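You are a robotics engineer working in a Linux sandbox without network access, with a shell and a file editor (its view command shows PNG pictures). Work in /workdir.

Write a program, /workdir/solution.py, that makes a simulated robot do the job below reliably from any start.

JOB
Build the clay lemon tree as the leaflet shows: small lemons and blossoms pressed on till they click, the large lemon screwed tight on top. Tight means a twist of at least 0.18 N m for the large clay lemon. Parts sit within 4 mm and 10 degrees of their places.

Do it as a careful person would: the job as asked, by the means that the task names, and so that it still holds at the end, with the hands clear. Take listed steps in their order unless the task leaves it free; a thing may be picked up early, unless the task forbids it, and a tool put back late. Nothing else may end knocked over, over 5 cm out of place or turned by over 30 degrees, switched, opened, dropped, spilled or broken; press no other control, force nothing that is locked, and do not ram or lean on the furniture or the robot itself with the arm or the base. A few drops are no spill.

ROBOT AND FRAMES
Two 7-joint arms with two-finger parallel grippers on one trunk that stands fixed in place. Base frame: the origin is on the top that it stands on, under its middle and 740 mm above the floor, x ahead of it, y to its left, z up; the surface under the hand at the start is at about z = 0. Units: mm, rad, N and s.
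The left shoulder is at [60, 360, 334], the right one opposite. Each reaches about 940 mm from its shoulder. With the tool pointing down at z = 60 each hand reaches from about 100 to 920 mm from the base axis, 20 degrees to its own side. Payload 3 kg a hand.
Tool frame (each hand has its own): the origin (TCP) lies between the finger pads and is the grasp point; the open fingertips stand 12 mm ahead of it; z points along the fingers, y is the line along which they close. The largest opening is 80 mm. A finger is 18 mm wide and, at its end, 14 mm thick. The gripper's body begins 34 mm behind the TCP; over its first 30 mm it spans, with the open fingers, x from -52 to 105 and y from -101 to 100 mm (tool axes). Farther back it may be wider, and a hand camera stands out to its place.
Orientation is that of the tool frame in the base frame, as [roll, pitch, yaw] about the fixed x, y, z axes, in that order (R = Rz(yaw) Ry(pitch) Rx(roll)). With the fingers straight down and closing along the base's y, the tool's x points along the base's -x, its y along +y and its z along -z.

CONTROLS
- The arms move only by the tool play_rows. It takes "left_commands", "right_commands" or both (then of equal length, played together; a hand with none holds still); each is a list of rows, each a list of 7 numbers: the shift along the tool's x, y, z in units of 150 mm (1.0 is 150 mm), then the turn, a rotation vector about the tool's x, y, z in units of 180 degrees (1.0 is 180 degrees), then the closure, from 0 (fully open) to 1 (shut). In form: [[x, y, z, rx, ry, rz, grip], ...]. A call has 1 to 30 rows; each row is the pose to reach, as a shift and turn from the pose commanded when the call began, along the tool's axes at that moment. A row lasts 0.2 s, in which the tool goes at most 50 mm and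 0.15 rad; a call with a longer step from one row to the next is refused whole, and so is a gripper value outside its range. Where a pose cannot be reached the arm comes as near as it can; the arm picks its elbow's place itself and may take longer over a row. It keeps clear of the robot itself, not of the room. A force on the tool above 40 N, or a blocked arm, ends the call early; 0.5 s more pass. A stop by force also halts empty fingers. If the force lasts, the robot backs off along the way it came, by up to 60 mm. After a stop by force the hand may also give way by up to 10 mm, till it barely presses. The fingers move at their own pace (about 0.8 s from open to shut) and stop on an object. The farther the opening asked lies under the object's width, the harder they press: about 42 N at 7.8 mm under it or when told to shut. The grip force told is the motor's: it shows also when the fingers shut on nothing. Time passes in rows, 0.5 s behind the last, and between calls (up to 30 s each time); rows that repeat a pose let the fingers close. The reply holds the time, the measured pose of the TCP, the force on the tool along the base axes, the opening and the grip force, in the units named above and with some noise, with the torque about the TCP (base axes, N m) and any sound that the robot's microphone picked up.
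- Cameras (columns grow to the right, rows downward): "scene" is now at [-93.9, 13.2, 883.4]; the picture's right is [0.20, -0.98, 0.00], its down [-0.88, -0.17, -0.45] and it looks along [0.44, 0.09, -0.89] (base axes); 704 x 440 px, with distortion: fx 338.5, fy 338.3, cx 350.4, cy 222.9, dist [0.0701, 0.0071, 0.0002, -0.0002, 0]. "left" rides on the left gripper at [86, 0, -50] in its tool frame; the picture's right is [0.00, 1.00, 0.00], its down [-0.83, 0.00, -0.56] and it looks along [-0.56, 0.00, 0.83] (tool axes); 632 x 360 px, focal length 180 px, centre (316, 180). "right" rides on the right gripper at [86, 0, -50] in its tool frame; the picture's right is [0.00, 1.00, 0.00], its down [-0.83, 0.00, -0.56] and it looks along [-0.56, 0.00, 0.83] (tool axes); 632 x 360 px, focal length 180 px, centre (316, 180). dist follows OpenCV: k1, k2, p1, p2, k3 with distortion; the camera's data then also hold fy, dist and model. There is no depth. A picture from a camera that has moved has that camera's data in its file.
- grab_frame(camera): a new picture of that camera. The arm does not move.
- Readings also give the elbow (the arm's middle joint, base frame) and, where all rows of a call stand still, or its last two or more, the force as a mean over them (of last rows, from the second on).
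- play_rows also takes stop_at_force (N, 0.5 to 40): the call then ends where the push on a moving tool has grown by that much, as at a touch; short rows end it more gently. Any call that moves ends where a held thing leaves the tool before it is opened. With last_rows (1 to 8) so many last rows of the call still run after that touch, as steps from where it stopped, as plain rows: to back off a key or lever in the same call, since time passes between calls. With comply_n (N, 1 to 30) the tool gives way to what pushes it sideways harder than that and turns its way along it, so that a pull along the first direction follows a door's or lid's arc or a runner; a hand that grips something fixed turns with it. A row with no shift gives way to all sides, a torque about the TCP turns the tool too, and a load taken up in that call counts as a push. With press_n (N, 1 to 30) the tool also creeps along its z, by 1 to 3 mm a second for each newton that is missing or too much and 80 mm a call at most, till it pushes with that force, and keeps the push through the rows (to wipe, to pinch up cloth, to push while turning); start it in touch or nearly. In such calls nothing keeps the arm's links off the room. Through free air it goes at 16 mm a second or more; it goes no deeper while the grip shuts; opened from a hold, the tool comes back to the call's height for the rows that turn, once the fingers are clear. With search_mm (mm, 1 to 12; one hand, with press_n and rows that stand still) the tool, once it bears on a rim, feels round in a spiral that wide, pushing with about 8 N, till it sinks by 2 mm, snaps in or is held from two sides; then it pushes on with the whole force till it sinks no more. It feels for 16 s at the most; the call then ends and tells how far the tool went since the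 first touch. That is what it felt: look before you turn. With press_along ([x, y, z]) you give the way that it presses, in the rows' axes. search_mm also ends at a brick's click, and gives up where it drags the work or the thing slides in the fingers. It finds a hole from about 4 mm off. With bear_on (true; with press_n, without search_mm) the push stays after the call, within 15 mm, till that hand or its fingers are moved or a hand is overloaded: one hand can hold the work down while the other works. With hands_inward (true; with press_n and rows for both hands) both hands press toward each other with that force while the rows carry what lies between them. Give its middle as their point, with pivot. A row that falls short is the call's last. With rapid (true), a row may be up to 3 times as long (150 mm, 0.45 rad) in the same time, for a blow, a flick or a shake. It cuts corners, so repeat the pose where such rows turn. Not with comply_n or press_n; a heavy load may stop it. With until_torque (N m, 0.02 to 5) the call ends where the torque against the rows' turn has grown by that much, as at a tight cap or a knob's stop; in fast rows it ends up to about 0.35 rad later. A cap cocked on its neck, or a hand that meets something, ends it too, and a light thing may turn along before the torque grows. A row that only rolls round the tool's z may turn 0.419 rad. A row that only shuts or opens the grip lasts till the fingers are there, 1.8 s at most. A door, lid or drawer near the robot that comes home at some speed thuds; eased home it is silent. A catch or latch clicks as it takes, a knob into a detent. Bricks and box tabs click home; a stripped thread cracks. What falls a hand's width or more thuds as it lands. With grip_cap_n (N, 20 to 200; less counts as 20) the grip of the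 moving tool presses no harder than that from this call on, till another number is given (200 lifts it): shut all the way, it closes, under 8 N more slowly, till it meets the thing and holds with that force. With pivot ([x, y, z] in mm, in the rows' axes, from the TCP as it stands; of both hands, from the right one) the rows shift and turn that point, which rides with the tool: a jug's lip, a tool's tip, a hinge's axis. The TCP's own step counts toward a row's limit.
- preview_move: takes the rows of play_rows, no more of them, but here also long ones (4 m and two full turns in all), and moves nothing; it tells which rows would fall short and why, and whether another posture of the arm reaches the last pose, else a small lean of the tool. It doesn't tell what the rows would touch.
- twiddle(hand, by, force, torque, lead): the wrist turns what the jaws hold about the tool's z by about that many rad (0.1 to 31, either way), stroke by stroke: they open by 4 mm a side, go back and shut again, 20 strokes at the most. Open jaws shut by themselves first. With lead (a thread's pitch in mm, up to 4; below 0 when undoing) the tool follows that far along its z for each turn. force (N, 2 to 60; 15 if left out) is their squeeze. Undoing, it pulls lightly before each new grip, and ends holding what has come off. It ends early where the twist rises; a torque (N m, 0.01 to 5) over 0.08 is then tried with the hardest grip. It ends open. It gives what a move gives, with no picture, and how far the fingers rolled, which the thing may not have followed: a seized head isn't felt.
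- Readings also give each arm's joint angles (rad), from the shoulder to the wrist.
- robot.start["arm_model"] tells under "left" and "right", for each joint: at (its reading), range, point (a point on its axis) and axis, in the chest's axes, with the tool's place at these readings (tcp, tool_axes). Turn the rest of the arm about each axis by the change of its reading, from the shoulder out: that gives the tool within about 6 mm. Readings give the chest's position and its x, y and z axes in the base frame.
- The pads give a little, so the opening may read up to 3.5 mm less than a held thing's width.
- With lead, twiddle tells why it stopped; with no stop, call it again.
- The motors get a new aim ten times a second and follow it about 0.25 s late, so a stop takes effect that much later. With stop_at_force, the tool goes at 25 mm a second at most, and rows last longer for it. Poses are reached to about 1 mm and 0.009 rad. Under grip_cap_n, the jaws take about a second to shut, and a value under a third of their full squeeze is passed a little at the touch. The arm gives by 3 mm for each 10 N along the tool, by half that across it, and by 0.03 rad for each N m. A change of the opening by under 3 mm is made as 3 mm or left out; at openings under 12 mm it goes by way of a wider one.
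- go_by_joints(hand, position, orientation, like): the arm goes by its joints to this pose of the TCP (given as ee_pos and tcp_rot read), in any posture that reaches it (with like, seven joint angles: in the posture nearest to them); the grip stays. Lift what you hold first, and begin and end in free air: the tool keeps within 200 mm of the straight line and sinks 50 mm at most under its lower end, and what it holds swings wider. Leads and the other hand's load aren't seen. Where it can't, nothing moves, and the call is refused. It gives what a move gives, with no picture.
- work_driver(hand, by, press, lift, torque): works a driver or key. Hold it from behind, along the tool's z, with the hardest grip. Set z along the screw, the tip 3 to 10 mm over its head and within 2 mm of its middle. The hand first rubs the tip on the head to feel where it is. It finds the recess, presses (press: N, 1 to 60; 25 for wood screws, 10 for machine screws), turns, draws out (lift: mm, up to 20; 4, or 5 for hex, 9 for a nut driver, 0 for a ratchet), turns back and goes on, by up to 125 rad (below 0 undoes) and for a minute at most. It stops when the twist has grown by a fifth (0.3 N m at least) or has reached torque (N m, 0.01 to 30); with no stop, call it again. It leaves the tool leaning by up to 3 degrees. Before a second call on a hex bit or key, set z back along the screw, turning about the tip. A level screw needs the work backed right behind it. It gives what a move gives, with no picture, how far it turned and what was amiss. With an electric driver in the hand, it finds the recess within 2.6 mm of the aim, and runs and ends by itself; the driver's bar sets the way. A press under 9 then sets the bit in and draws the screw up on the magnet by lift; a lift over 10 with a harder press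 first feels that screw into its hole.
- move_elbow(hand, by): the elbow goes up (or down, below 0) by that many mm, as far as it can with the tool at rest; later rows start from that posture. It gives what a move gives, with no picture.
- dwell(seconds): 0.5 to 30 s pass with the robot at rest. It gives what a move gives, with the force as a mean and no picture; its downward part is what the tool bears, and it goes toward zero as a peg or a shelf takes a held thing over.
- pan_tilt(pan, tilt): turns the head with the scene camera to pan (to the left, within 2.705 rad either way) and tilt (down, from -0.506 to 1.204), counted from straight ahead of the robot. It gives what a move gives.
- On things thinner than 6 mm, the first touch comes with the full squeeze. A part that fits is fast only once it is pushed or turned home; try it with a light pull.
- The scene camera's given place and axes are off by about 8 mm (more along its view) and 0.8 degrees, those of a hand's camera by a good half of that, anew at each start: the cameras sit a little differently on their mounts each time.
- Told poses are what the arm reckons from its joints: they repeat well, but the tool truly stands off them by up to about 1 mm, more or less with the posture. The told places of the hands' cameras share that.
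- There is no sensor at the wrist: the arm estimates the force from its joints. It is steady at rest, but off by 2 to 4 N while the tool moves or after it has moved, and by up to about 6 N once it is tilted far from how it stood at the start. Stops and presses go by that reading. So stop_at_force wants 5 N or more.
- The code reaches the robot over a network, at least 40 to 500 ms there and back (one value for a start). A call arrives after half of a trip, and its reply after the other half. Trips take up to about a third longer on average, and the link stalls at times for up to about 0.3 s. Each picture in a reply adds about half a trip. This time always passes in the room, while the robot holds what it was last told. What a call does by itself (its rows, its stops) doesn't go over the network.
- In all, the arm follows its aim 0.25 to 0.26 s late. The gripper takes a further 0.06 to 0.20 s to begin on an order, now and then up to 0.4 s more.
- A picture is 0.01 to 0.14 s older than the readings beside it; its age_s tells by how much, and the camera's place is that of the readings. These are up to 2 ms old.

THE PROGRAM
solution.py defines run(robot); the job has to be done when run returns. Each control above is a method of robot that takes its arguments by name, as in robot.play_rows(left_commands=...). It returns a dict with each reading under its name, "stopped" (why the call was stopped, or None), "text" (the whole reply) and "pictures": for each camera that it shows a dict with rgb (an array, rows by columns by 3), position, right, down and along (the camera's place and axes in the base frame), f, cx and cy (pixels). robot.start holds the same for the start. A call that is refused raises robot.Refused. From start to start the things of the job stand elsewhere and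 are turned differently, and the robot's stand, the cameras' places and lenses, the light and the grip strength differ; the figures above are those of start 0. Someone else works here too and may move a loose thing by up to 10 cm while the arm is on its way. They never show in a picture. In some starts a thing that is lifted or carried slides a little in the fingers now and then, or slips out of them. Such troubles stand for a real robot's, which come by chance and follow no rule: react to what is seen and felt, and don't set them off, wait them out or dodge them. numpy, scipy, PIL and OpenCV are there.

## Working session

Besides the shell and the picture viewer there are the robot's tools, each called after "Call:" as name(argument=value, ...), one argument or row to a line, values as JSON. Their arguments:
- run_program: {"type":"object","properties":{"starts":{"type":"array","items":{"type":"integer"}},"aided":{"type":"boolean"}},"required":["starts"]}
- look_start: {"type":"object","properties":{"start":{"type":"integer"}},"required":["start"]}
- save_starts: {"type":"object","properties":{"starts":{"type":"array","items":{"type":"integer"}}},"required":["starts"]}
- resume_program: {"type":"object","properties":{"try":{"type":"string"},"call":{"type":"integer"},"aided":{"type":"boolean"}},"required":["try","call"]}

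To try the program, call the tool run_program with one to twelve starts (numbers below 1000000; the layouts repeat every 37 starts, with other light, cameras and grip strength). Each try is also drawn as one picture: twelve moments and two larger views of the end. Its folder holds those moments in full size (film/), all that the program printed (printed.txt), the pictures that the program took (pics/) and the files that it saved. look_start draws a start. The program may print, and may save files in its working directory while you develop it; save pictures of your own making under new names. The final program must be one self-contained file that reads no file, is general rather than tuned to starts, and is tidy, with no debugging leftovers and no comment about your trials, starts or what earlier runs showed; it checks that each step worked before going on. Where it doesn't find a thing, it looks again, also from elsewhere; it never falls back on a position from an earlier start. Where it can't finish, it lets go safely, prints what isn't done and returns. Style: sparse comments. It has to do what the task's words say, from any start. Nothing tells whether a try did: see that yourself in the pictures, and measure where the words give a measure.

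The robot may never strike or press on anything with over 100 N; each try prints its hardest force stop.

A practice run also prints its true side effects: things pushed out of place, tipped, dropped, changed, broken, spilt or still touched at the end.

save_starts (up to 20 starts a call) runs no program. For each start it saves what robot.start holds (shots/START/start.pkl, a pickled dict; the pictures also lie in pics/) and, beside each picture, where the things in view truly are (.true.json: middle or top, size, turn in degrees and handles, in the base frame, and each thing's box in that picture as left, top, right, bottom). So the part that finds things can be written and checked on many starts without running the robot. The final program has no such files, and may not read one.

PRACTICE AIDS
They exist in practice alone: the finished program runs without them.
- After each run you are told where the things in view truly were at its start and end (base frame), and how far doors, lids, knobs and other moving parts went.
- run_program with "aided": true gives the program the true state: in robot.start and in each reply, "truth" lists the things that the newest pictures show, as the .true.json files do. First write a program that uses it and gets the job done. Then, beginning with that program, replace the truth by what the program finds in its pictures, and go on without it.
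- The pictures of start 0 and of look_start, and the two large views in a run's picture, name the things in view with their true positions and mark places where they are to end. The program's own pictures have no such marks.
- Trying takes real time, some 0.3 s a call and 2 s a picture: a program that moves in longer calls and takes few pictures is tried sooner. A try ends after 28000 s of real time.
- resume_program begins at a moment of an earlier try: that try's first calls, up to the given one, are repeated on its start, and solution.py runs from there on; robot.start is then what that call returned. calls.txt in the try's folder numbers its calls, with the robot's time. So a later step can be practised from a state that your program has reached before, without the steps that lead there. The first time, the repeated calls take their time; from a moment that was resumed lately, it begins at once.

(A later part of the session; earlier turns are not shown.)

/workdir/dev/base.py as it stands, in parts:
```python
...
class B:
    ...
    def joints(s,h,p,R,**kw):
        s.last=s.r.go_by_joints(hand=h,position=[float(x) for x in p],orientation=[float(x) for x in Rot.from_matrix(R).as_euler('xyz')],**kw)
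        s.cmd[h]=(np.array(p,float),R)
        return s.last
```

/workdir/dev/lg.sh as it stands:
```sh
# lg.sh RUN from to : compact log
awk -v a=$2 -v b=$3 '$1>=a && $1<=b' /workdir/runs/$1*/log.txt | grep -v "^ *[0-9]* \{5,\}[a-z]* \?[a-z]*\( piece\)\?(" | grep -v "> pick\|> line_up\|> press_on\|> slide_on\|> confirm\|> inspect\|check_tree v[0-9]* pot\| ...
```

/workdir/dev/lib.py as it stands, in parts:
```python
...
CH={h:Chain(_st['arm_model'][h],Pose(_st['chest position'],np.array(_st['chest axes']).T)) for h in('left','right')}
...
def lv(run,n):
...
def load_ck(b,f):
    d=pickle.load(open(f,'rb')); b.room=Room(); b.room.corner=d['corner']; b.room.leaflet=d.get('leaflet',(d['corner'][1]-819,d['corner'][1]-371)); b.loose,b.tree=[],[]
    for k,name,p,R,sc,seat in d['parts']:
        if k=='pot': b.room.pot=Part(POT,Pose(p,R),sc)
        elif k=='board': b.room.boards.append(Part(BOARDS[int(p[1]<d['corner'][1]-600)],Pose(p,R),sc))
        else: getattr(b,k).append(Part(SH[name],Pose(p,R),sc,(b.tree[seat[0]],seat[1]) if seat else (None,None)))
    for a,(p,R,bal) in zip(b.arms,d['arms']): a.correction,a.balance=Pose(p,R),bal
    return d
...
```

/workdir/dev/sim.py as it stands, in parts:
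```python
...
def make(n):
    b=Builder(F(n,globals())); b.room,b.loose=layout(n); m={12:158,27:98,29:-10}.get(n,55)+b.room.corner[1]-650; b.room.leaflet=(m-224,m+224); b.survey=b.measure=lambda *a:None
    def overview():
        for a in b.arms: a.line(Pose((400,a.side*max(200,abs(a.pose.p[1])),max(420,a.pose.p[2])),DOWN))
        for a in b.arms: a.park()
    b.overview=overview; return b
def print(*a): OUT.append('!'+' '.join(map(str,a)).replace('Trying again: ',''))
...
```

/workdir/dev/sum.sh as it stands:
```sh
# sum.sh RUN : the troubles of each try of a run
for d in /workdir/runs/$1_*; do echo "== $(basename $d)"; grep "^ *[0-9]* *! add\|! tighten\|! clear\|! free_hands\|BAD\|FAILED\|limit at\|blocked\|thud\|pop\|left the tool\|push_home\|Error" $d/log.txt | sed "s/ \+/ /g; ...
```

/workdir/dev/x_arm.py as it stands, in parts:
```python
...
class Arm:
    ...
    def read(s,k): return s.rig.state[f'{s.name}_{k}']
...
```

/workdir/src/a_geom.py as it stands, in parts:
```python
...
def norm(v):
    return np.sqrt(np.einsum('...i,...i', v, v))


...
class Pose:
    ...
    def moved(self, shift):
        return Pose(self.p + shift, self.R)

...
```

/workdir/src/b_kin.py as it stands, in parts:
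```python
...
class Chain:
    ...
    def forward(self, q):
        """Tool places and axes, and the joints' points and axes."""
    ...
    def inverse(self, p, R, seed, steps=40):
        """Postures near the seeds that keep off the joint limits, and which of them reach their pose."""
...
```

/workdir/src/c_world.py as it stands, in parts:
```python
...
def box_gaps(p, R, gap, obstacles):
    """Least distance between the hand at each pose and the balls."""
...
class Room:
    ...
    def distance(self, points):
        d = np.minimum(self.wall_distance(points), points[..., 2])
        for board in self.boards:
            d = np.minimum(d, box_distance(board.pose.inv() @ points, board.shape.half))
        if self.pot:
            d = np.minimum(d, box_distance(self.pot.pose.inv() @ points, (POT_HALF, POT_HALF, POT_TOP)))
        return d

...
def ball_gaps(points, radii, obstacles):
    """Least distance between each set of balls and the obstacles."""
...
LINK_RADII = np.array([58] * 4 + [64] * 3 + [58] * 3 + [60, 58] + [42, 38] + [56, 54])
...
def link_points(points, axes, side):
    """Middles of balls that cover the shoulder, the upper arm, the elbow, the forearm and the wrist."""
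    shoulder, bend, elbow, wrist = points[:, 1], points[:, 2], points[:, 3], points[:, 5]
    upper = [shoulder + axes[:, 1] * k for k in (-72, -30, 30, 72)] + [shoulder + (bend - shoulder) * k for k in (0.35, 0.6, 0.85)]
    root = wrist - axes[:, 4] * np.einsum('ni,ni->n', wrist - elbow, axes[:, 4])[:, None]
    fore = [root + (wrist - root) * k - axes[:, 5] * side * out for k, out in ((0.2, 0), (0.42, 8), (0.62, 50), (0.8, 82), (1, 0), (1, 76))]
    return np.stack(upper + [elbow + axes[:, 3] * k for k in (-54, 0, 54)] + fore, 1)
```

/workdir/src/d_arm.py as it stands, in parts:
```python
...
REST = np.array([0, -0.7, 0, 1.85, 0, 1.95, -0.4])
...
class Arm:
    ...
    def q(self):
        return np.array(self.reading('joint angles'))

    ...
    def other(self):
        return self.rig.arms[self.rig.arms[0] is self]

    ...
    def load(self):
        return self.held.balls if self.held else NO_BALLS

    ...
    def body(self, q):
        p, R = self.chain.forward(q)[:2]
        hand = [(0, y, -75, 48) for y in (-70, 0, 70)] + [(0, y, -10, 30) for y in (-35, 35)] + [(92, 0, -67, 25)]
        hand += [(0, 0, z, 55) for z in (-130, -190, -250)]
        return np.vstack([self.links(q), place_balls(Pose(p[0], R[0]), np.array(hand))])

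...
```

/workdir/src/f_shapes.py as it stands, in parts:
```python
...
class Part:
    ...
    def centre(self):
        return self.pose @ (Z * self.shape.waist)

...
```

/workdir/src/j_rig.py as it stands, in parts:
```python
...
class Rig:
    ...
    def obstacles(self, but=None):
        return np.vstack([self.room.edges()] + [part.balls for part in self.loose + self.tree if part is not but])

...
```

```bash
cd /workdir && cat > dev/jt.py <<'E'
import sys,glob,numpy as np
rows=[]
for r in sys.argv[1:]:
  for f in sorted(glob.glob(f'/workdir/runs/{r}_*/joints.txt')):
    for l in open(f):
        w=l.split(); v=np.array(w[2:],float); q0,ql,q1=v[2:9],v[9:16],v[16:23]
        rows.append((f.split('/')[-2],int(w[0]),w[1],v[0],v[1],np.abs(q1-q0),np.abs(q1-ql).max()))
dq=np.array([r[5] for r in rows]); t=np.array([r[3]-min(r[4],30) for r in rows]); m=dq.max(1)
A=np.c_[m,np.ones(len(m))]; c=np.linalg.lstsq(A,t,rcond=None)[0]; res=t-A@c
print(len(rows),c,np.percentile(res,[1,10,50,90,99]).round(2))
for i in np.argsort(-res)[:10]: print(rows[i][:5],dq[i].round(2),round(rows[i][6],2),res[i].round(2))
print('posture off',np.sort([r[6] for r in rows])[-10:].round(2))
E
python3 dev/jt.py 039
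```

```text
324 [1.32589105 1.25760655] [-0.43 -0.35 -0.11  0.51  1.04]
('039_start41', 282, 'right', np.float64(3.4), np.float64(0.28)) [0.34 0.49 0.11 0.44 0.09 0.42 0.22] 0.01 1.21
('039_start41', 220, 'left', np.float64(2.9), np.float64(0.17)) [0.09 0.2  0.08 0.05 0.08 0.14 0.02] 0.01 1.21
('039_start41', 432, 'left', np.float64(2.8), np.float64(0.16)) [0.09 0.23 0.08 0.05 0.08 0.17 0.01] 0.02 1.08
('039_start41', 356, 'right', np.float64(15.1), np.float64(11.86)) [0.55 0.7  0.14 0.42 0.21 0.23 0.6 ] 0.01 1.06
('039_start41', 341, 'right', np.float64(2.7), np.float64(0.04)) [0.24 0.22 0.23 0.15 0.01 0.31 0.04] 0.05 0.99
('039_start41', 204, 'left', np.float64(3.3), np.float64(0.0)) [0.23 0.91 0.51 0.09 0.3  0.49 0.58] 0.01 0.84
('039_start41', 197, 'left', np.float64(3.3), np.float64(0.0)) [0.22 0.91 0.52 0.08 0.31 0.5  0.58] 0.0 0.83
('039_start41', 78, 'left', np.float64(3.6), np.float64(0.33)) [0.6  0.91 0.1  0.19 0.1  0.25 0.51] 0.01 0.81
('039_start41', 408, 'left', np.float64(3.0), np.float64(0.01)) [0.71 0.7  0.01 0.41 0.21 0.23 0.6 ] 0.01 0.79
('039_start41', 337, 'left', np.float64(3.0), np.float64(0.01)) [0.73 0.7  0.04 0.42 0.21 0.23 0.59] 0.01 0.76
posture off [0.11 0.12 0.12 0.12 0.15 0.16 0.17 0.18 0.19 0.2 ]
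```

```bash
cd /workdir && sh dev/sum.sh 037 12 | grep -A12 "start78\|start35\|start30"  | cut -c1-140 | head -50
```

```text
== 037_start30
 299 truth held err(3.9 0.5 -2.3) dtilt -1 BAD
 426 truth held err(1.3 -0.8 12.8) dtilt 1 BAD
 430 truth held err(-2.0 -0.6 8.6) dtilt 1 BAD
 430 ! add (the long trunk piece cannot be brought to the tree in this grasp)
 435 truth held err(-5.3 -0.5 2.6) dtilt 1 BAD
 526 . l {stop_at_force: 25} (380.6 -315.0 69.2) F (-0 1 -1) gap 14.8 stopped in row 4 (left hand): the held thing left the tool
 526 ! add (the small branch did not come up)
 588 truth held err(0.3 -0.0 2.8) dtilt -0 BAD
 671 ! add Gone(the sl is not where it was)
== 037_start34
== 037_start35
 426 ! add (the blossom does not lie as it did)
 525 truth held err(-2.5 0.9 3.2) dtilt 1 BAD
 802 > push_home large lemon(383.4 43.9 188.2) t3 s0.57
 817 > push_home large lemon(383.0 44.8 187.9) t5 s0.46
 830 > push_home large lemon(381.8 44.4 187.7) t4 s0.54
== 037_start36
 551 . go_by_joints l (387.1 57.5 203.8) F (6 -1 16) gap 79.6 stopped (left hand): the force on the tool passed its limit at 104 N 
 551 ! add (move stopped: stopped (left hand): the force on the tool passed its limit at 104 N 
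== 037_start41
 346 approach opt[left c28.1 (164 -277 17) z(-0.36 -0.10 -0.93) g44 lean-87] FAILED
 349 approach opt[left c35.5 (167 -276 18) z(-0.68 -0.18 -0.71) g44 lean109] FAILED
 365 approach opt[left c39.1 (156 -279 22) z(-0.49 -0.13 -0.86) g37 lean-95] FAILED
--
== 037_start78
 151 . go_by_joints r (401.3 -111.5 138.6) F (1 -0 -0) gap 0.0 stopped (right hand): the held thing left the tool
 151 ! line_up (move stopped: stopped (right hand): the held thing left the tool
 151 ! press_on (move stopped: stopped (right hand): the held thing left the tool
 151 ! add (move stopped: stopped (right hand): the held thing left the tool
 237 ! add (the fingers met something at the sl)
 297 ! add (the fingers met something at the sl)
 390 ! add (the tree has been moved)
 602 approach opt[left c29.7 (165 -278 20) z(-0.36 -0.10 -0.93) g44 lean-87] FAILED
 619 approach opt[left c34.6 (157 -280 21) z(-0.70 -0.12 -0.71) g37 lean110] FAILED
 636 approach opt[left c40.8 (156 -279 22) z(-0.49 -0.13 -0.86) g37 lean-95] FAILED
 654 approach opt[left c43.3 (163 -278 16) z(-0.33 -0.19 -0.93) g34 lean-82] FAILED
 662 approach opt[left c47.4 (165 -278 20) z(-0.39 -0.07 -0.92) g34 lean-89] FAILED
```

```bash
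cd /workdir && sh dev/lg.sh 037_start78 195 395 200 | grep -v "REFUSED" | cut -c1-190
```

```text
 200 < inspect v42 sl(270.7 -120.5 9.0) t0 s0.83 err(-0.7 0.5 0.2) dtilt -0
 203 approach opt[left c0.3 (271 -120 28) z(-0.00 -0.00 -1.00) g47 lean-0] 
 205 fit pick v43 sl(270.5 -120.8 9.1) t0 s0.81 d (-0.2 -0.2 0.1) rot (-0.4 -0.1 0.1)
 206 . l {saf: 8} (270.2 -120.8 28.3) F (-1 -1 1) gap 47.0
 207 . l {grip_cap_n: 35} (270.2 -120.8 28.3) F (-1 -1 1) gap 30.8
 211 approach opt[left c0.2 (391 16 125) z(-0.03 0.04 -1.00) g40 lean0] 
 213 truth held err(0.0 0.0 0.1) dtilt 0
 213 fit hold v44 sl(393.2 14.9 146.3) t3 s0.37 d (2.6 -2.1 -4.0) rot (0.2 -0.4 0.2)
 213 fit <genexpr> v44 LB(358.5 78.8 96.1) t0 s0.53 d (0.2 -0.3 -0.3) rot (0.1 0.3 0.0)
 213 fit <genexpr> v44 LB(357.0 78.7 95.7) t3 s0.21 d (-2.1 -0.3 -0.7) rot (-0.1 -3.0 -7.4)
 213 fit <genexpr> v44 LB(362.1 80.2 96.7) t3 s0.11 d (3.7 1.7 0.3) rot (-2.4 0.2 4.4)
 215 . l {saf: 6} (392.3 15.7 123.7) F (-1 -1 1) gap 30.8
 216 . l {press_n: 9} (391.7 15.4 119.7) F (-2 0 7) gap 30.8
 217 . l {press_n: 13} (392.0 15.4 118.0) F (-4 3 13) gap 30.8 heard: snap
 222 fit <genexpr> v45 LB(358.1 79.8 96.7) t5 s0.51 d (0.2 0.0 0.6) rot (4.2 2.2 0.0)
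 222 fit <genexpr> v45 LB(356.1 78.6 95.5) t5 s0.18 d (-3.3 -0.9 -0.6) rot (3.7 -3.6 -6.8)
 222 fit <genexpr> v45 LB(359.5 78.7 95.8) t1 s0.19 d (1.3 -0.1 -0.3) rot (0.4 0.7 7.0)
 222 fit in_place v45 sl(390.3 17.5 99.6) t6 s0.75 d (-0.0 -0.0 -0.2) rot (1.0 0.7 0.9)
 222 fit in_place v45 sl(389.9 17.9 102.2) t2 s0.64 d (-1.5 1.4 -4.5) rot (-2.0 -2.4 1.6)
 222 > add sl 4
 229 < inspect v47 sl(322.7 -252.4 22.8) t85 s0.80 err(-0.5 0.5 0.3) dtilt -1
 233 approach opt[left c9.1 (301 -244 29) z(0.63 -0.15 -0.76) g40 lean-45] 
 235 fit pick v48 sl(322.9 -252.3 22.7) t85 s0.66 d (0.2 0.1 -0.1) rot (0.3 -0.3 -0.1)
 236 . l {saf: 8} (301.9 -245.6 40.9) F (1 -3 2) gap 39.8 touch
 237 ! pick Trouble(the fingers met something at the sl)
 237 ! add Trouble(the fingers met something at the sl)
 237 > free_hands
 238 . l {saf: 15} (298.2 -251.4 103.2) F (0 -2 -1) gap 39.8
 239 . l {saf: 15} (297.9 -250.7 128.2) F (-0 -3 -0) gap 39.8
 240 . l {saf: 15} (297.8 -250.8 152.9) F (0 -2 -0) gap 39.8
 241 . l {saf: 15} (297.4 -251.0 177.9) F (0 -2 0) gap 39.8
 241 > survey
 283 fit locate_pot v60 pot(358.4 79.8 0.8) t0 s0.57 d (0.1 0.3 0.1) rot (0.0 -0.0 0.0)
 283 < survey v60 (-102.0 651.0 0.0) (-174 274) pot(358.4 79.8 0.8) t0 s0.57 [(-0.8 -2.5 2.9), (1.3 1.6 6.0)]
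 283 > add sl 4
 290 < inspect v62 sl(322.3 -252.1 22.8) t85 s0.74 err(-0.2 -0.0 0.3) dtilt -1
 293 approach opt[left c8.7 (302 -245 30) z(0.43 -0.05 -0.90) g47 lean60] 
 295 fit pick v63 sl(322.5 -252.2 23.2) t85 s0.81 d (0.3 -0.0 0.5) rot (-0.1 0.4 -0.4)
 296 . l {saf: 8} (300.5 -246.6 43.1) F (0 -1 4) gap 46.8 touch
 297 ! pick Trouble(the fingers met something at the sl)
 297 ! add Trouble(the fingers met something at the sl)
 297 > free_hands
 297 > survey
 339 fit locate_pot v75 pot(358.2 79.9 0.9) t0 s0.56 d (-0.2 0.1 0.1) rot (0.0 0.0 0.1)
 339 < survey v75 (-102.0 651.0 0.0) (-174 274) pot(358.2 79.9 0.9) t0 s0.56 [(-0.8 -2.5 2.9), (1.3 1.6 6.0)]
 339 > add sl 4
 346 < inspect v77 sl(338.6 -127.3 22.8) t85 s0.76 err(0.3 0.1 0.3) dtilt -1
 350 approach opt[right c7.4 (348 -109 27) z(-0.20 -0.37 -0.91) g40 lean-60] 
 352 fit pick v78 sl(338.8 -127.7 22.5) t85 s0.67 d (0.1 -0.3 -0.3) rot (-0.3 -0.3 0.0)
 353 . r {saf: 8} (348.5 -109.4 27.7) F (-0 -0 -0) gap 40.0
 354 . r {grip_cap_n: 35} (348.5 -109.5 27.8) F (0 -0 -0) gap 30.0
 359 approach opt[right c0.8 (329 144 127) z(-0.60 -0.64 -0.48) g39 lean-60] 
 361 truth held err(-0.3 0.2 0.2) dtilt 0
 361 fit hold v79 sl(319.4 131.8 154.0) t3 s0.21 d (-7.4 -8.7 2.9) rot (0.1 -0.3 -0.1)
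 361 fit <genexpr> v79 LB(358.1 80.9 95.9) t6 s0.38 d (0.1 0.7 -1.0) rot (0.8 0.6 0.1)
 361 fit <genexpr> v79 LB(358.6 79.7 95.7) t5 s0.16 d (0.3 -0.5 -1.2) rot (0.8 -0.6 -1.0)
 361 fit <genexpr> v79 LB(358.2 82.5 96.2) t8 s0.14 d (0.5 1.9 -0.7) rot (2.3 1.5 -0.2)
 363 . r {saf: 6} (330.0 145.8 128.6) F (-2 -0 -1) gap 30.0
 364 . r {press_n: 9} (329.6 145.5 120.2) F (-3 -1 7) gap 30.0 heard: snap
 368 fit <genexpr> v80 LB(358.9 81.5 95.1) t3 s0.20 d (0.1 1.0 -0.7) rot (-1.9 -2.8 -1.3)
 368 fit <genexpr> v80 LB(357.2 81.5 95.7) t8 s0.17 d (-0.4 0.5 -0.2) rot (0.7 2.2 1.3)
 368 fit <genexpr> v80 LB(359.1 82.7 94.5) t6 s0.18 d (0.2 1.6 -1.4) rot (0.7 -3.6 -0.0)
 368 fit in_place v80 sl(329.1 143.4 104.2) t3 s0.48 d (0.4 0.2 -3.4) rot (-1.3 -2.5 2.8)
 368 fit in_place v80 sl(330.4 143.0 105.1) t7 s0.39 d (0.1 -0.3 -9.7) rot (-0.9 -7.3 -0.6)
 368 > add sl 5
 377 < inspect v82 sl(322.6 -252.3 22.8) t85 s0.76 err(-0.4 0.4 0.3) dtilt -1
 380 approach opt[left c7.8 (304 -245 30) z(0.16 -0.06 -0.98) g40 lean-75] 
 382 fit pick v83 sl(322.7 -252.2 22.7) t85 s0.71 d (0.1 0.1 -0.1) rot (0.2 -0.3 -0.0)
 383 . l {saf: 8} (303.5 -245.4 30.2) F (-0 -1 1) gap 39.8
 384 . l {grip_cap_n: 35} (303.5 -245.2 30.0) F (-0 -1 1) gap 30.0
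 388 approach opt[left c0.8 (294 43 125) z(0.25 0.94 -0.22) g39 lean-75] 
 390 truth held err(-0.1 0.7 -0.9) dtilt 0
 390 fit hold v84 sl(296.6 52.2 150.9) t3 s0.32 d (0.6 3.0 1.9) rot (-0.1 0.0 0.0)
 390 fit <genexpr> v84 LB(358.4 79.6 95.7) t3 s0.18 d (-0.6 -1.7 0.7) rot (-0.5 0.9 -0.1)
 390 ! line_up Trouble(the tree has been moved)
 390 ! press_on Trouble(the tree has been moved)
 390 ! add Trouble(the tree has been moved)
 390 > free_hands
 390 > put_down left
 393 approach opt[left c6.5 (331 -391 21) z(0.17 -0.19 -0.97) g39 lean-75] 
 395 truth held err(-1.6 0.4 -0.1) dtilt -1
 395 fit hold v85 sl(346.5 -406.3 67.0) t90 s0.43 d (0.6 -1.1 1.7) rot (-0.0 -0.1 0.1)
```

```bash
cd /workdir && sh dev/lg.sh 037_start35 760 850 200 | grep -v "REFUSED" | cut -c1-200
```

```text
 762 fit <genexpr> v135 SB(378.6 39.9 149.3) t1 s0.51 d (0.0 0.3 0.1) rot (-0.7 -0.8 -0.2)
 762 fit <genexpr> v135 SB(378.4 39.9 149.3) t1 s0.51 d (-0.1 0.2 0.1) rot (-0.9 -0.4 -8.8)
 762 fit <genexpr> v135 SB(378.6 40.0 149.3) t1 s0.50 d (0.1 0.3 0.1) rot (-0.5 -1.0 8.6)
 762 fit in_place v135 short trunk(379.1 39.2 168.4) t2 s0.61 d (0.8 0.7 0.4) rot (0.9 1.4 0.2)
 762 > add large lemon 18
 770 < inspect v137 large lemon(399.6 273.7 27.7) t85 s0.71 
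 775 approach opt[left c5.1 (417 251 33) z(-0.17 0.41 -0.90) g58 lean60] 
 777 fit pick v138 large lemon(399.5 274.2 27.7) t83 s0.80 d (-0.2 0.5 0.8) rot (-1.2 -1.0 -0.1)
 778 . l {saf: 8} (416.9 251.3 32.6) F (-0 1 -0) gap 58.0
 779 . l {grip_cap_n: 25} (416.7 251.6 32.4) F (-1 -1 1) gap 41.8
 784 approach opt[left c0.4 (380 38 218) z(-0.54 0.66 -0.52) g51 lean59] 
 786 truth held 
 786 fit hold v139 large lemon(378.8 40.5 224.9) t0 s0.27 d (-0.4 1.4 -0.2) rot (0.0 -0.0 0.1)
 786 fit <genexpr> v139 SB(378.4 40.5 149.3) t3 s0.61 d (0.0 0.1 -0.0) rot (2.2 0.3 0.4)
 788 . l {saf: 6} (380.3 38.3 225.7) F (-3 1 -2) gap 41.8 touch
 789 . l {saf: 7} (380.6 38.5 225.3) F (-3 -0 -2) gap 41.8 touch
 790 . l {press_n: 9, search_mm: 4} (383.6 41.8 217.3) F (-6 -0 6) gap 41.6 went: [3.6, 2.8, -0.1]
 795 fit <genexpr> v140 SB(378.6 40.4 149.3) t3 s0.20 d (0.0 -0.0 -0.0) rot (-0.5 -0.7 -0.8)
 795 fit <genexpr> v140 SB(378.6 41.1 149.4) t5 s0.17 d (0.1 0.1 -0.0) rot (2.2 -0.6 -0.8)
 795 fit <genexpr> v140 SB(377.4 41.1 149.4) t6 s0.11 d (-0.2 0.1 -0.0) rot (1.9 3.5 -3.6)
 795 fit in_place v140 large lemon(381.9 42.0 189.0) t3 s0.66 d (2.9 5.2 -0.1) rot (-3.2 -0.9 0.6)
 795 fit in_place v140 large lemon(381.5 43.2 192.5) t2 s0.70 d (3.4 5.4 -3.5) rot (-1.3 0.8 1.8)
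 802 fit in_place v142 large lemon(383.4 43.9 188.2) t3 s0.57 d (3.5 4.6 -0.9) rot (1.9 -2.9 0.1)
 802 > push_home large lemon(383.4 43.9 188.2) t3 s0.57
 805 approach opt[left c0.1 (382 43 216) z(0.05 0.03 -1.00) g58 lean-0] 
 806 . l {saf: 8} (382.1 43.3 216.5) F (-1 -0 0) gap 57.5
 807 . l {grip_cap_n: 30} (382.1 43.4 216.4) F (-1 -0 1) gap 41.6
 808 . l {press_n: 8} (382.1 43.4 216.4) F (-3 2 8) gap 41.6
 817 fit in_place v144 large lemon(383.0 44.8 187.9) t5 s0.46 d (3.1 4.1 -1.2) rot (4.6 -2.8 0.0)
 817 > push_home large lemon(383.0 44.8 187.9) t5 s0.46
 819 approach opt[left c0.3 (382 43 215) z(-0.14 -0.10 -0.99) g58 lean15] 
 820 . l {saf: 8} (381.4 42.6 215.4) F (-1 1 2) gap 57.5
 821 . l {grip_cap_n: 30} (381.3 42.6 215.3) F (-1 1 2) gap 42.0
 822 . l {press_n: 8} (381.3 42.5 215.3) F (-3 2 7) gap 42.0
 830 fit in_place v146 large lemon(381.8 44.4 187.7) t4 s0.54 d (3.0 4.0 -1.3) rot (4.3 -0.5 -0.6)
 830 fit in_place v146 large lemon(380.8 41.4 194.6) t7 s0.26 d (-0.6 1.9 -1.6) rot (2.3 -6.1 -0.1)
 830 > push_home large lemon(381.8 44.4 187.7) t4 s0.54
 832 approach opt[left c0.3 (381 42 215) z(0.01 0.07 -1.00) g58 lean-0] 
 833 . l {saf: 8} (381.5 41.7 215.2) F (1 -0 2) gap 58.2
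 834 . l {grip_cap_n: 30} (382.5 42.0 215.2) F (4 -0 0) gap 41.2
 835 . l {press_n: 8} (382.6 42.0 215.2) F (2 2 7) gap 41.2
 838 > free_hands
 838 > survey
```

```bash
cd /workdir && cat dev/show.py | head -30; cat dev/lib.py | head -60; python3 dev/show.py 037_start78 48 63 83 62
```

```text
# show.py RUN kind n... : overlays of believed parts (kind: held|tree|loose name filter) 
exec(open('/workdir/dev/lib.py').read())
run=sorted(glob.glob('/workdir/runs/'+sys.argv[1]+'*'))[0]; ims=[]
for n in map(int,sys.argv[2:]):
    v=lv(run,n); S=float(os.environ.get('S',1)); im=cv2.resize(v.rgb[...,::-1],None,fx=S,fy=S,interpolation=cv2.INTER_CUBIC)
    allp=sum(v.parts.values(),[])
    for k,ps in v.parts.items():
        for p in ps:
            if os.environ.get('RAW'): break
            pts=outline(p.shape,p.pose,v,[o for o in allp if o is not p and o.shape not in BOARDS])[0]
            for u in v.project(p.pose@pts)[::2]: cv2.circle(im,tuple(((u+.5)*S).astype(int).tolist()),0 if S<2 else 1,(255,0,255) if k!='held' else (255,255,0),-1)
    if os.environ.get('B'): x0,y0,x1,y1=(int(int(k)*S) for k in os.environ['B'].split(',')); im=im[y0:y1,x0:x1].copy()
    cv2.putText(im,str(n),(5,20),0,.7,(0,0,255),2); ims.append(im)
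sheet(ims,'/tmp/m.png',int(os.environ.get('C',2)))
import pickle,time,glob,sys,os,json
for _f in sorted(glob.glob('/workdir/src/*.py')): exec(compile(open(_f).read(),_f,'exec'))
MOUNT=Pose((86,0,-50),np.array([[0,-0.8269,-0.5624],[1,0,0],[0,-0.5624,0.8269]]))
_st=pickle.load(open('/workdir/shots/0/start.pkl','rb'))
CH={h:Chain(_st['arm_model'][h],Pose(_st['chest position'],np.array(_st['chest axes']).T)) for h in('left','right')}
def bodyballs(h,q):
    sd=1 if h=='left' else -1; p,R,pts,ax=CH[h].forward(q); sh=CH[h].points[0]
    return np.vstack([balls(link_points(pts,ax,sd)[0],LINK_RADII),chain_of_balls(sh*(X+Y)+Z*20,sh,62,45)])
def loadview(f,corr=None,bal=None):
    d=pickle.load(open(f,'rb')); v=View(d['pic']); h=d['hand']
    v.tool=v.told@MOUNT.inv(); v.gap=d['state'][h+'_finger_gap']; v.d=d
    v.fingers=hand_screens(v.tool,v.gap); v.screens=[ball_corners(b) for k in CH for b in bodyballs(k,d['state'][k+'_joint angles'])]
    v.adjust(corr or Pose(),np.ones(3) if bal is None else bal)
    return v
def overlay(shape,pose,v,S=5,pad=12,others=(),size=None):
    pts,n,col=outline(shape,pose,v,others)[:3]
    allp=v.project(pose@np.vstack([p for _,p in shape.pieces]))
    x0,y0=np.clip(allp.min(0)-pad,0,(600,330)).astype(int); x1,y1=np.clip(allp.max(0)+pad,20,(632,360)).astype(int)
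    x1=max(x1,x0+10);y1=max(y1,y0+10)
    if size: S=size/max(x1-x0,y1-y0)
    im=cv2.resize(v.rgb[y0:y1,x0:x1,::-1],None,fx=S,fy=S,interpolation=cv2.INTER_CUBIC)
    if len(pts):
        for u in v.project(pose@pts):
            cv2.circle(im,tuple(((u-(x0,y0)+.5)*S).astype(int).tolist()),1,(255,0,255),-1)
    return im
def sheet(ims,out,cols):
    H=max(i.shape[0] for i in ims);W=max(i.shape[1] for i in ims)
    ims=[cv2.copyMakeBorder(i,0,H-i.shape[0],0,W-i.shape[1],0) for i in ims]
    while len(ims)%cols: ims.append(np.zeros_like(ims[0]))
    cv2.imwrite(out,np.vstack([np.hstack(ims[i:i+cols]) for i in range(0,len(ims),cols)]))
def truth(n):
    seen={}
    for c in ('scene','left','right'):
        for t in json.load(open(f'/workdir/shots/{n%37}/pics/000_{c}.true.json'))['things']: seen[(t['name'],tuple(t['centre']))]=t
    return list(seen.values())
SURV={int(d.split('start')[1]):d for d in glob.glob('/workdir/runs/009_*')+glob.glob('/workdir/runs/010_*')}
def survey(n):
    c=f'/tmp/cal{n}.pkl'; cal=pickle.load(open(c,'rb')) if os.path.exists(c) else {}
    out=[]
    for h in('left','right'):
        vs=[loadview(f) for f in sorted(glob.glob(f'{SURV[n]}/c_{h}?.pkl'))]
        if h not in cal: k,d=calibrate(vs); cal[h]=(k.p,k.R,d)
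        b=white_balance(vs)
        for v in vs: v.adjust(Pose(*cal[h][:2]),b)
        out+=vs
    pickle.dump(cal,open(c,'wb')); return out
SH={s.name:s for s in list(KIT)+[POT]}
def lv(run,n):
    d=pickle.load(open(f'{run}/v/{n:03d}.pkl','rb')); p,R=d['told']
    v=View(dict(rgb=cv2.imread(f'{run}/v/{n:03d}.png')[...,::-1],f=d['f'],cx=d['centre'][0]+.5,cy=d['centre'][1]+.5,position=p,right=R[:,0],down=R[:,1],along=R[:,2]))
    v.fingers=d['fingers']; v.screens=[ball_corners(b) for k,q in zip(CH,d['qs']) for b in bodyballs(k,q)]+list(d['screens'])
    v.adjust(Pose(*d['corr']),d['bal']); v.d=d; v.tool=Pose(*d['tool']); v.parts={}; nb=0
    for k,name,p,R in d['parts']:
        if k=='board': sh=BOARDS[int(p[1]<0)]
        else: sh=SH[name]
        v.parts.setdefault(k,[]).append(Part(sh,Pose(p,R)))
    return v
def lsurvey(run,ids,last):
    ref={}
    for n in last: v=lv(run,n); ref[v.d['hand']]=v.d
```

View /tmp/m.png

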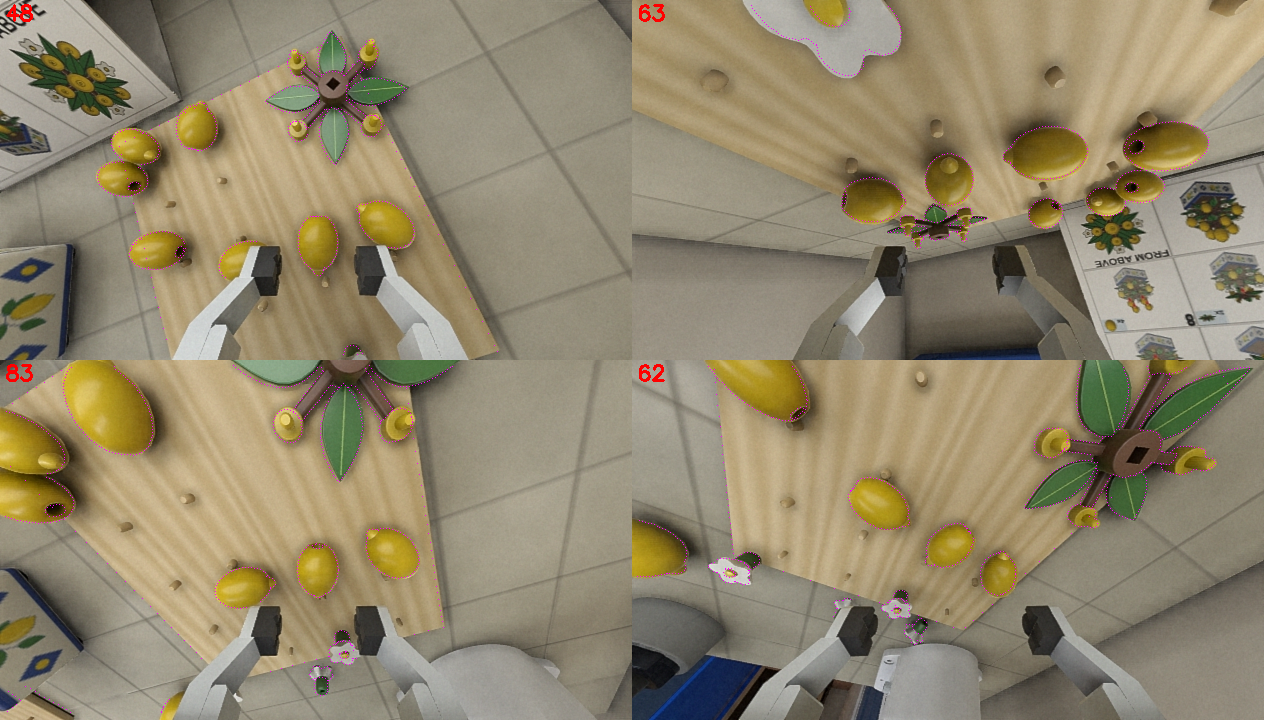

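```bash
cd /workdir && sed -n 60,100p dev/lib.py; sed -n 1,60p dev/sim.py
```

```text
    for n in last: v=lv(run,n); ref[v.d['hand']]=v.d
    vs=[lv(run,n) for n in ids]
    for v in vs: r=ref[v.d['hand']]; v.adjust(Pose(*r['corr']),r['bal'])
    return vs
def load_ck(b,f):
    d=pickle.load(open(f,'rb')); b.room=Room(); b.room.corner=d['corner']; b.room.leaflet=d.get('leaflet',(d['corner'][1]-819,d['corner'][1]-371)); b.loose,b.tree=[],[]
    for k,name,p,R,sc,seat in d['parts']:
        if k=='pot': b.room.pot=Part(POT,Pose(p,R),sc)
        elif k=='board': b.room.boards.append(Part(BOARDS[int(p[1]<d['corner'][1]-600)],Pose(p,R),sc))
        else: getattr(b,k).append(Part(SH[name],Pose(p,R),sc,(b.tree[seat[0]],seat[1]) if seat else (None,None)))
    for a,(p,R,bal) in zip(b.arms,d['arms']): a.correction,a.balance=Pose(p,R),bal
    return d
def first_survey(run):
    import re
    last=int(re.search(r'< survey v(\d+)',open(run+'/log.txt').read()).group(1)); ck=pickle.load(open(run+'/ck1.pkl','rb'))
    vs=[lv(run,n) for n in range(last+1)]
    for v in vs: p,R,b=ck['arms'][v.d['hand']=='right']; v.adjust(Pose(p,R),b)
    return vs,ck
exec(open('/workdir/dev/lib.py').read())
import importlib.util,io
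sp=importlib.util.spec_from_file_location('fake','/workdir/dev/fake.py'); fk=importlib.util.module_from_spec(sp); sp.loader.exec_module(fk)
NM={'small clay lemon':LEMON,'white clay blossom':BLOSSOM,'long trunk piece':LONG_TRUNK,'short trunk piece':SHORT_TRUNK,'large leafy branch':BIG_BRANCH,'small leafy branch':SMALL_BRANCH}
def layout(n):
    f=f'/workdir/dev/lay/{n}.pkl'; room=Room()
    if os.path.exists(f):
        d=pickle.load(open(f,'rb')); room.corner=d['corner']; parts=[]
        for k,name,p,R in d['parts']:
            if k=='pot': room.pot=Part(POT,Pose(p,R),.7)
            elif k=='board': room.boards.append(Part(BOARDS[len(room.boards)],Pose(p,R),.7))
            elif k=='loose': parts.append(Part(SH[name],Pose(p,R),.7))
        return room,parts
    rnd=np.random.default_rng(n); off=np.array((50,-125,0) if n in(13,19,20,25,26,34) else (-50,0,0) if n==28 else (0,0,0),float)
    room.corner=np.array([-102,650,0.])+off; room.boards=[Part(BOARDS[0],Pose(off+(328.5,303,0))),Part(BOARDS[1],Pose(off+(328.5,-206,0)))]; parts=[]
    for t in truth(n):
        c=np.array(t['centre'],float)
        if 'pot' in t['name']: room.pot=Part(POT,Pose(c*(X+Y),turn(Z*deg(t['yaw']))),.7); continue
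        s=NM[t['name']]
        if any(norm(p.pose@(Z*p.shape.height/2)-c)<8 for p in parts): continue
        R=turn(Z*deg(t['yaw']+90*(not s.pegs)*0))if s.pegs else turn(Z*deg(t['yaw']-90))@turn(Y*deg(t['tilt']))
        parts.append(Part(s,Pose(c-R[:,2]*(10 if s.pegs else s.height/2),R),.7))
    for s,k in KIT.items():
        while sum(p.shape is s for p in parts)<k:
            spot=off+(rnd.uniform(150,450),rnd.uniform(-380,-60) if s is not BIG_LEMON else rnd.uniform(100,420),0); spot[2]=room.floor(spot)
            p=Part(s,rest_pose(s,spot,88 if s in(LEMON,BIG_LEMON) else 0,rnd.uniform(0,6.3)),.7)
            if ball_gaps(p.balls[None,:,:3],p.balls[:,3],np.vstack([room.edges()]+[o.balls for o in parts]))[0]>2 and room.distance(p.centre[None]+Z*10)[0]>20: parts.append(p)
    return room,parts
def fit(part,*a,**k): return replace(part,score=.7)
Builder.check_tree=lambda *a:None
def settle(p,*a): return p
def end_vote(*a): return 1
def identify(shape,spot,views,others=(),guesses=(),share=0): return Part(shape,guesses[0],.7)
class V: pose=None
def look(s): v=V(); v.pose=s.pose@s.mount; return v
Arm.look=look
OUT=[]
_pick=Builder.pick
def pick(s,part,o):
    s.robot.width=o.width; l=o.tool.R.T@o.part.pose.axis
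    OUT.append(f"{''.join(w[0] for w in part.shape.name.split()[:2])}{np.degrees(part.tilt):.0f}{o.arm.name[0].upper()}{np.degrees(np.arctan2(l[0],-l[2])):.0f}c{o.cost:.0f}"); return _pick(s,part,o)
Builder.pick=pick
_pd=Builder.put_down
def pd(s,a):
    _pd(s,a); p=s.loose[-1]; OUT[-1]='['+OUT[-1]+f'>{np.degrees(p.tilt):.0f}]'
    if p.shape is BLOSSOM and 2>p.tilt>.5: p.pose=rest_pose(BLOSSOM,p.centre*(X+Y)+Z*s.room.floor(p.centre),68,np.arctan2(*p.pose.axis[1::-1]))
    return p
Builder.put_down=pd
_sg=Arm.set_gap
def sg(s,g,**k): r=_sg(s,g,**k); s.rig.state[s.name+'_finger_gap']=s.rig.robot.st[s.name+'_finger_gap']=g or s.rig.robot.width; return r
Arm.set_gap=sg
class F(fk.Fake):
    def play_rows(s,**k):
        g={h:s.st[h+'_finger_gap'] for h in s.ch}; r=fk.Fake.play_rows(s,**k)
        for h in g: r[h+'_finger_gap']=s.st[h+'_finger_gap']=g[h]
        r['text']='snap' if 'press_n' in k else ''; return r
    def twiddle(s,**k): return dict(s.st,stopped='x',text='torque asked for')
def make(n):
    b=Builder(F(n,globals())); b.room,b.loose=layout(n); m={12:158,27:98,29:-10}.get(n,55)+b.room.corner[1]-650; b.room.leaflet=(m-224,m+224); b.survey=b.measure=lambda *a:None
    def overview():
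```

```bash
cd /workdir && sed -n 60,90p dev/sim.py; cat > dev/touch.py <<'E'
# touch.py RUN view ck dz : clearances of each link/hand box when the tool goes down by dz from a view
import sys; A=sys.argv[1:]; sys.argv=sys.argv[:1]
exec(open('/workdir/dev/sim.py').read())
run=sorted(glob.glob('/workdir/runs/'+A[0]+'*'))[0]; b=make(int(run.split('start')[1])%37); load_ck(b,f'{run}/ck{A[2]}.pkl'); v=lv(run,int(A[1]))
k=int(v.d['hand']=='right'); arm=b.arms[k]; t=v.tool.moved(-Z*float(A[3])); q=arm.chain.inverse(t.p[None],t.R[None],np.array(v.d['qs'][k])[None])[0]; print(q.round(2),t.p)
p,R,pts,ax=arm.chain.forward(q); L=link_points(pts,ax,arm.side)[0]
for name,ob in (('things',b.obstacles()),('other',arm.other.body(np.array(v.d['qs'][1-k]))),('col',np.vstack([arm.column,arm.other.column]))):
    print(name,[int(min(99,ball_gaps(L[None,i:i+1],LINK_RADII[i:i+1],ob)[0])) for i in range(len(L))],'hand',box_gaps(p,R,v.d['gap'],ob))
print('room',(b.room.distance(L)-LINK_RADII).round())
for o in b.loose+b.tree+b.room.boards+[b.room.pot]:
    g=box_gaps(p,R,v.d['gap'],o.balls)[0]
    if g<25: print(o.shape.name,o.centre.round(),round(g,1))
E
python3 dev/touch.py 037_start78 48 4 40; python3 dev/touch.py 037_start78 63 4 40
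```

```text
    def overview():
        for a in b.arms: a.line(Pose((400,a.side*max(200,abs(a.pose.p[1])),max(420,a.pose.p[2])),DOWN))
        for a in b.arms: a.park()
    b.overview=overview; return b
def print(*a): OUT.append('!'+' '.join(map(str,a)).replace('Trying again: ',''))
if __name__=='__main__':
  for n in map(int,sys.argv[1:]):
    OUT.clear(); t=time.time(); b=make(n)
    try: b.build(); ok='ok'
    except Trouble as e: ok='FAILED'
    show=[o for o in OUT if o[0] in'[!' or int(o.split('c')[-1])>=9 or os.environ.get('ALL')]
    sys.stdout.write(f'{n} {ok} {time.time()-t:.0f}s {b.robot.calls}c '+' '.join(dict.fromkeys(show))[:700]+'\n'); sys.stdout.flush()
```

```bash
cd /workdir && sed -i "s#^exec(open('/workdir/dev/sim.py').read())#exec(open('/workdir/dev/sim.py').read()); del print#" dev/touch.py; python3 dev/touch.py 037_start78 48 4 40; python3 dev/touch.py 037_start78 63 4 40
```

```text
[[ 0.93  0.78  0.39  1.85 -1.57  0.81 -1.1 ]] [ 298.5 -249.8   38.6]
things [99, 99, 99, 99, 99, 99, 99, 99, 99, 99, 99, 99, 99, 99, 99, 99] hand [-2.47720631]
other [99, 99, 99, 99, 99, 99, 99, 99, 99, 99, 99, 99, 99, 99, 99, 99] hand [34.96598816]
col [-46, -88, -87, -46, -13, 65, 99, 99, 99, 99, 99, 99, 99, 99, 99, 99] hand [18.38623047]
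room [236. 211. 175. 150. 227. 254. 298. 412. 393. 347. 361. 304. 249. 201.
 167. 130.]
small lemon [ 305. -244.   23.] -0.7
small lemon [ 298. -297.   23.] -2.5
small lemon [ 311. -184.   25.] 12.5
blossom [ 213. -235.   29.] 2.9
board [ 329. -207.    0.] 17.0
[[ 0.92  0.77  0.36  1.81 -1.16  0.69  1.69]] [ 299.2 -250.6   39.8]
things [99, 99, 99, 99, 99, 99, 99, 99, 99, 99, 99, 99, 99, 99, 99, 99] hand [-5.89023018]
other [99, 99, 99, 99, 99, 99, 99, 99, 99, 99, 99, 99, 99, 99, 99, 99] hand [39.44717407]
col [-46, -88, -88, -45, -13, 65, 99, 99, 99, 99, 99, 99, 99, 99, 99, 99] hand [35.67100525]
room [237. 211. 175. 149. 227. 252. 296. 410. 390. 344. 351. 310. 263. 224.
 176. 148.]
small lemon [ 305. -244.   23.] 2.8
small lemon [ 298. -297.   23.] -5.9
small lemon [ 311. -184.   25.] 10.2
blossom [ 213. -235.   29.] 14.4
board [ 329. -207.    0.] 15.0
```

```bash
cd /workdir && sed -i "s#t=v.tool.moved(-Z\*float(A\[3\]))#t=Pose(np.float64(A[3:6]),v.tool.R)#" dev/touch.py; python3 dev/touch.py 037_start78 48 4 301.9 -245.6 40.9 | tail -6; python3 dev/touch.py 037_start78 63 4 300.5 -246.6 43.1 | tail -6; sed -n '236,238p;296,298p' runs/037_start78/calls.txt | cut -c1-700; python3 - <<'E'
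import pickle
for n in (48,49,63,64,83):
    d=pickle.load(open(f'/workdir/runs/037_start78/v/{n:03d}.pkl','rb')); tr=d['truth']; tr=tr['things'] if isinstance(tr,dict) else tr
    print(n,[(t['centre'],t['yaw']) for t in tr if abs(t['centre'][0]-280)<80 and -320<t['centre'][1]<-160])
E
```

```text
 169. 133.]
small lemon [ 305. -244.   23.] 4.7
small lemon [ 298. -297.   23.] 1.0
small lemon [ 311. -184.   25.] 10.8
blossom [ 213. -235.   29.] 6.3
board [ 329. -207.    0.] 21.8
 180. 151.]
small lemon [ 305. -244.   23.] 8.0
small lemon [ 298. -297.   23.] -1.0
small lemon [ 311. -184.   25.] 8.3
blossom [ 213. -235.   29.] 18.6
board [ 329. -207.    0.] 19.7
236 394.7 s grab_frame
237 397.5 s play_rows
238 398.7 s play_rows
296 499.8 s grab_frame
297 502.5 s play_rows
298 503.8 s play_rows
48 [([310.0, -187.0, 24.0], -14.0), ([302.0, -244.0, 25.0], -92.0), ([300.0, -296.0, 25.0], 143.0), ([212.0, -236.0, 20.0], -90.0)]
49 [([310.0, -187.0, 24.0], -14.0), ([302.0, -244.0, 25.0], -92.0), ([300.0, -299.0, 24.0], 88.0), ([212.0, -236.0, 20.0], -90.0)]
63 [([310.0, -187.0, 24.0], -14.0), ([302.0, -244.0, 25.0], -92.0), ([300.0, -299.0, 24.0], 88.0), ([212.0, -236.0, 20.0], -90.0)]
64 [([310.0, -187.0, 24.0], -14.0), ([302.0, -244.0, 25.0], -92.0), ([300.0, -299.0, 24.0], 87.0), ([212.0, -236.0, 20.0], -90.0)]
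83 [([310.0, -187.0, 24.0], -14.0), ([302.0, -244.0, 25.0], -92.0), ([300.0, -299.0, 24.0], 87.0), ([212.0, -236.0, 20.0], -90.0)]
```

```bash
cd /workdir && python3 - <<'E'
import glob,re,numpy as np
out=[]
for f in glob.glob('runs/03[3-9]_*/log.txt'):
    for l in open(f):
        if 'POSTURE' in l:
            a,b=[np.array(x.split(),float) for x in re.findall(r'\(([^)]*)\)',l)]
            out.append((np.abs(a-b).max(),f.split('/')[1],l.split()[0],l.split()[2],a,b))
exec(open('dev/lib.py').read())
res=[]
for o in out:
    ch=CH[o[3]]; L=[link_points(*ch.forward(q)[2:],1 if o[3]=='left' else -1)[0] for q in o[4:]]
    res.append((norm(L[0]-L[1])[7:].max(),)+o)
res.sort(key=lambda r:-r[0]); print(len(res),np.percentile([r[0] for r in res],[50,90,99]))
for r in res[:10]: print(round(r[0]),*r[2:])
E
```

```text
60 [  4.05222752 170.14334187 330.99231866]
347 033_start47 709 left [ 0.51 -1.44  0.48  1.18  0.59  2.01 -0.7 ] [ 2.45  0.27  1.13  1.1  -1.53  2.54  0.33]
320 036_start28 756 left [ 0.48 -1.53  0.25  1.38  0.02  1.41 -1.41] [ 1.49 -0.5   1.42  1.28 -1.76  2.24 -0.83]
234 035_start20 572 left [ 0.57 -1.19  0.04  1.46 -1.33  1.05 -2.54] [ 1.6  -0.94  0.46  1.51 -2.38  1.79 -2.72]
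233 037_start36 551 left [ 0.85  0.51  0.51  2.14 -0.45  0.59 -0.41] [ 0.62  0.34  0.32  2.   -0.45  1.63 -0.09]
217 037_start41 662 left [ 0.8   0.55  0.52  2.2  -1.19  0.11  0.79] [ 0.52  0.23  0.42  2.19 -0.29  1.4   0.73]
186 033_start47 725 left [ 1.01 -1.34  0.89  1.3   0.49  2.21 -0.74] [ 1.33 -0.72  1.42  1.34 -0.07  2.08 -0.21]
168 035_start24 374 left [ 0.08 -0.97  0.7   2.84 -1.73  1.73 -0.18] [ 0.7  -0.74  0.22  2.87 -1.99  2.19 -0.3 ]
164 036_start28 781 right [-0.23 -1.06  0.08  1.34 -0.1   2.11 -0.56] [ 0.46 -0.94  0.3   1.29 -0.56  2.28 -0.1 ]
136 037_start78 151 right [ 0.75  0.12  0.09  2.4   0.04  0.62 -1.55] [-0.92 -0.45  1.66  2.61  0.8   0.65 -1.02]
51 033_start47 728 right [-0.1  -0.37  0.66  1.7  -0.63  1.02  0.77] [ 0.41 -0.27  0.3   1.67 -0.85  1.14  0.88]
```

```bash
cd /workdir && python3 - <<'E'
exec(open('dev/lib.py').read())
for h,q in [('left',[0.51,-1.44,0.48,1.18,0.59,2.01,-0.7]),('left',[0.48,-1.53,0.25,1.38,0.02,1.41,-1.41]),('left',[0.57,-1.19,0.04,1.46,-1.33,1.05,-2.54]),('left',[1.01,-1.34,0.89,1.3,0.49,2.21,-0.74]),('left',[0.08,-0.97,0.7,2.84,-1.73,1.73,-0.18]),('right',[-0.23,-1.06,0.08,1.34,-0.1,2.11,-0.56]),('right',[-0.1,-0.37,0.66,1.7,-0.63,1.02,0.77]),('left',REST)]:
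    p,R,pts,ax=CH[h].forward(np.array(q)); print(h,(pts[0,5]-CH[h].points[0]).round(),p.round())
ws=[]
for f in glob.glob('runs/039_*/joints.txt'):
    for l in open(f):
        w=l.split(); v=np.array(w[2:],float); p,R,pts,ax=CH[w[1]].forward(v[9:16]); ws.append(pts[0,5]-CH[w[1]].points[0])
ws=np.array(ws); print(np.sort(ws[:,0])[:20].round()); print(np.sort(norm(ws[:,:2]))[:40].round())
E
grep -n "^ 374" runs/035_start24/log.txt | cut -c1-200
```

```text
left [-517.   74.  427.] [[-373.  227.  737.]]
left [-452.  111.  449.] [[-260.  356.  925.]]
left [-212.  114.  586.] [[ -16.  535. 1089.]]
left [-508.  180.  378.] [[-409.  356.  589.]]
left [ 126. -188.  159.] [[330. 294. 615.]]
right [-196.   82.  617.] [[  60. -345.  862.]]
right [251. 267. 460.] [[528. -72. 740.]]
left [176.   0. 527.] [[333. 360. 658.]]
[ 63.  73. 103. 109. 110. 112. 112. 117. 117. 117. 117. 117. 117. 117.
 118. 118. 118. 118. 119. 122.]
[176. 176. 176. 176. 176. 176. 176. 176. 176. 176. 176. 176. 176. 176.
 176. 176. 176. 176. 176. 176. 176. 176. 176. 176. 176. 176. 176. 176.
 176. 176. 176. 208. 209. 209. 209. 210. 210. 221. 221. 221.]
270: 374  POSTURE left (0.08 -0.97 0.70 2.84 -1.73 1.73 -0.18) (0.70 -0.74 0.22 2.87 -1.99 2.19 -0.30)
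```

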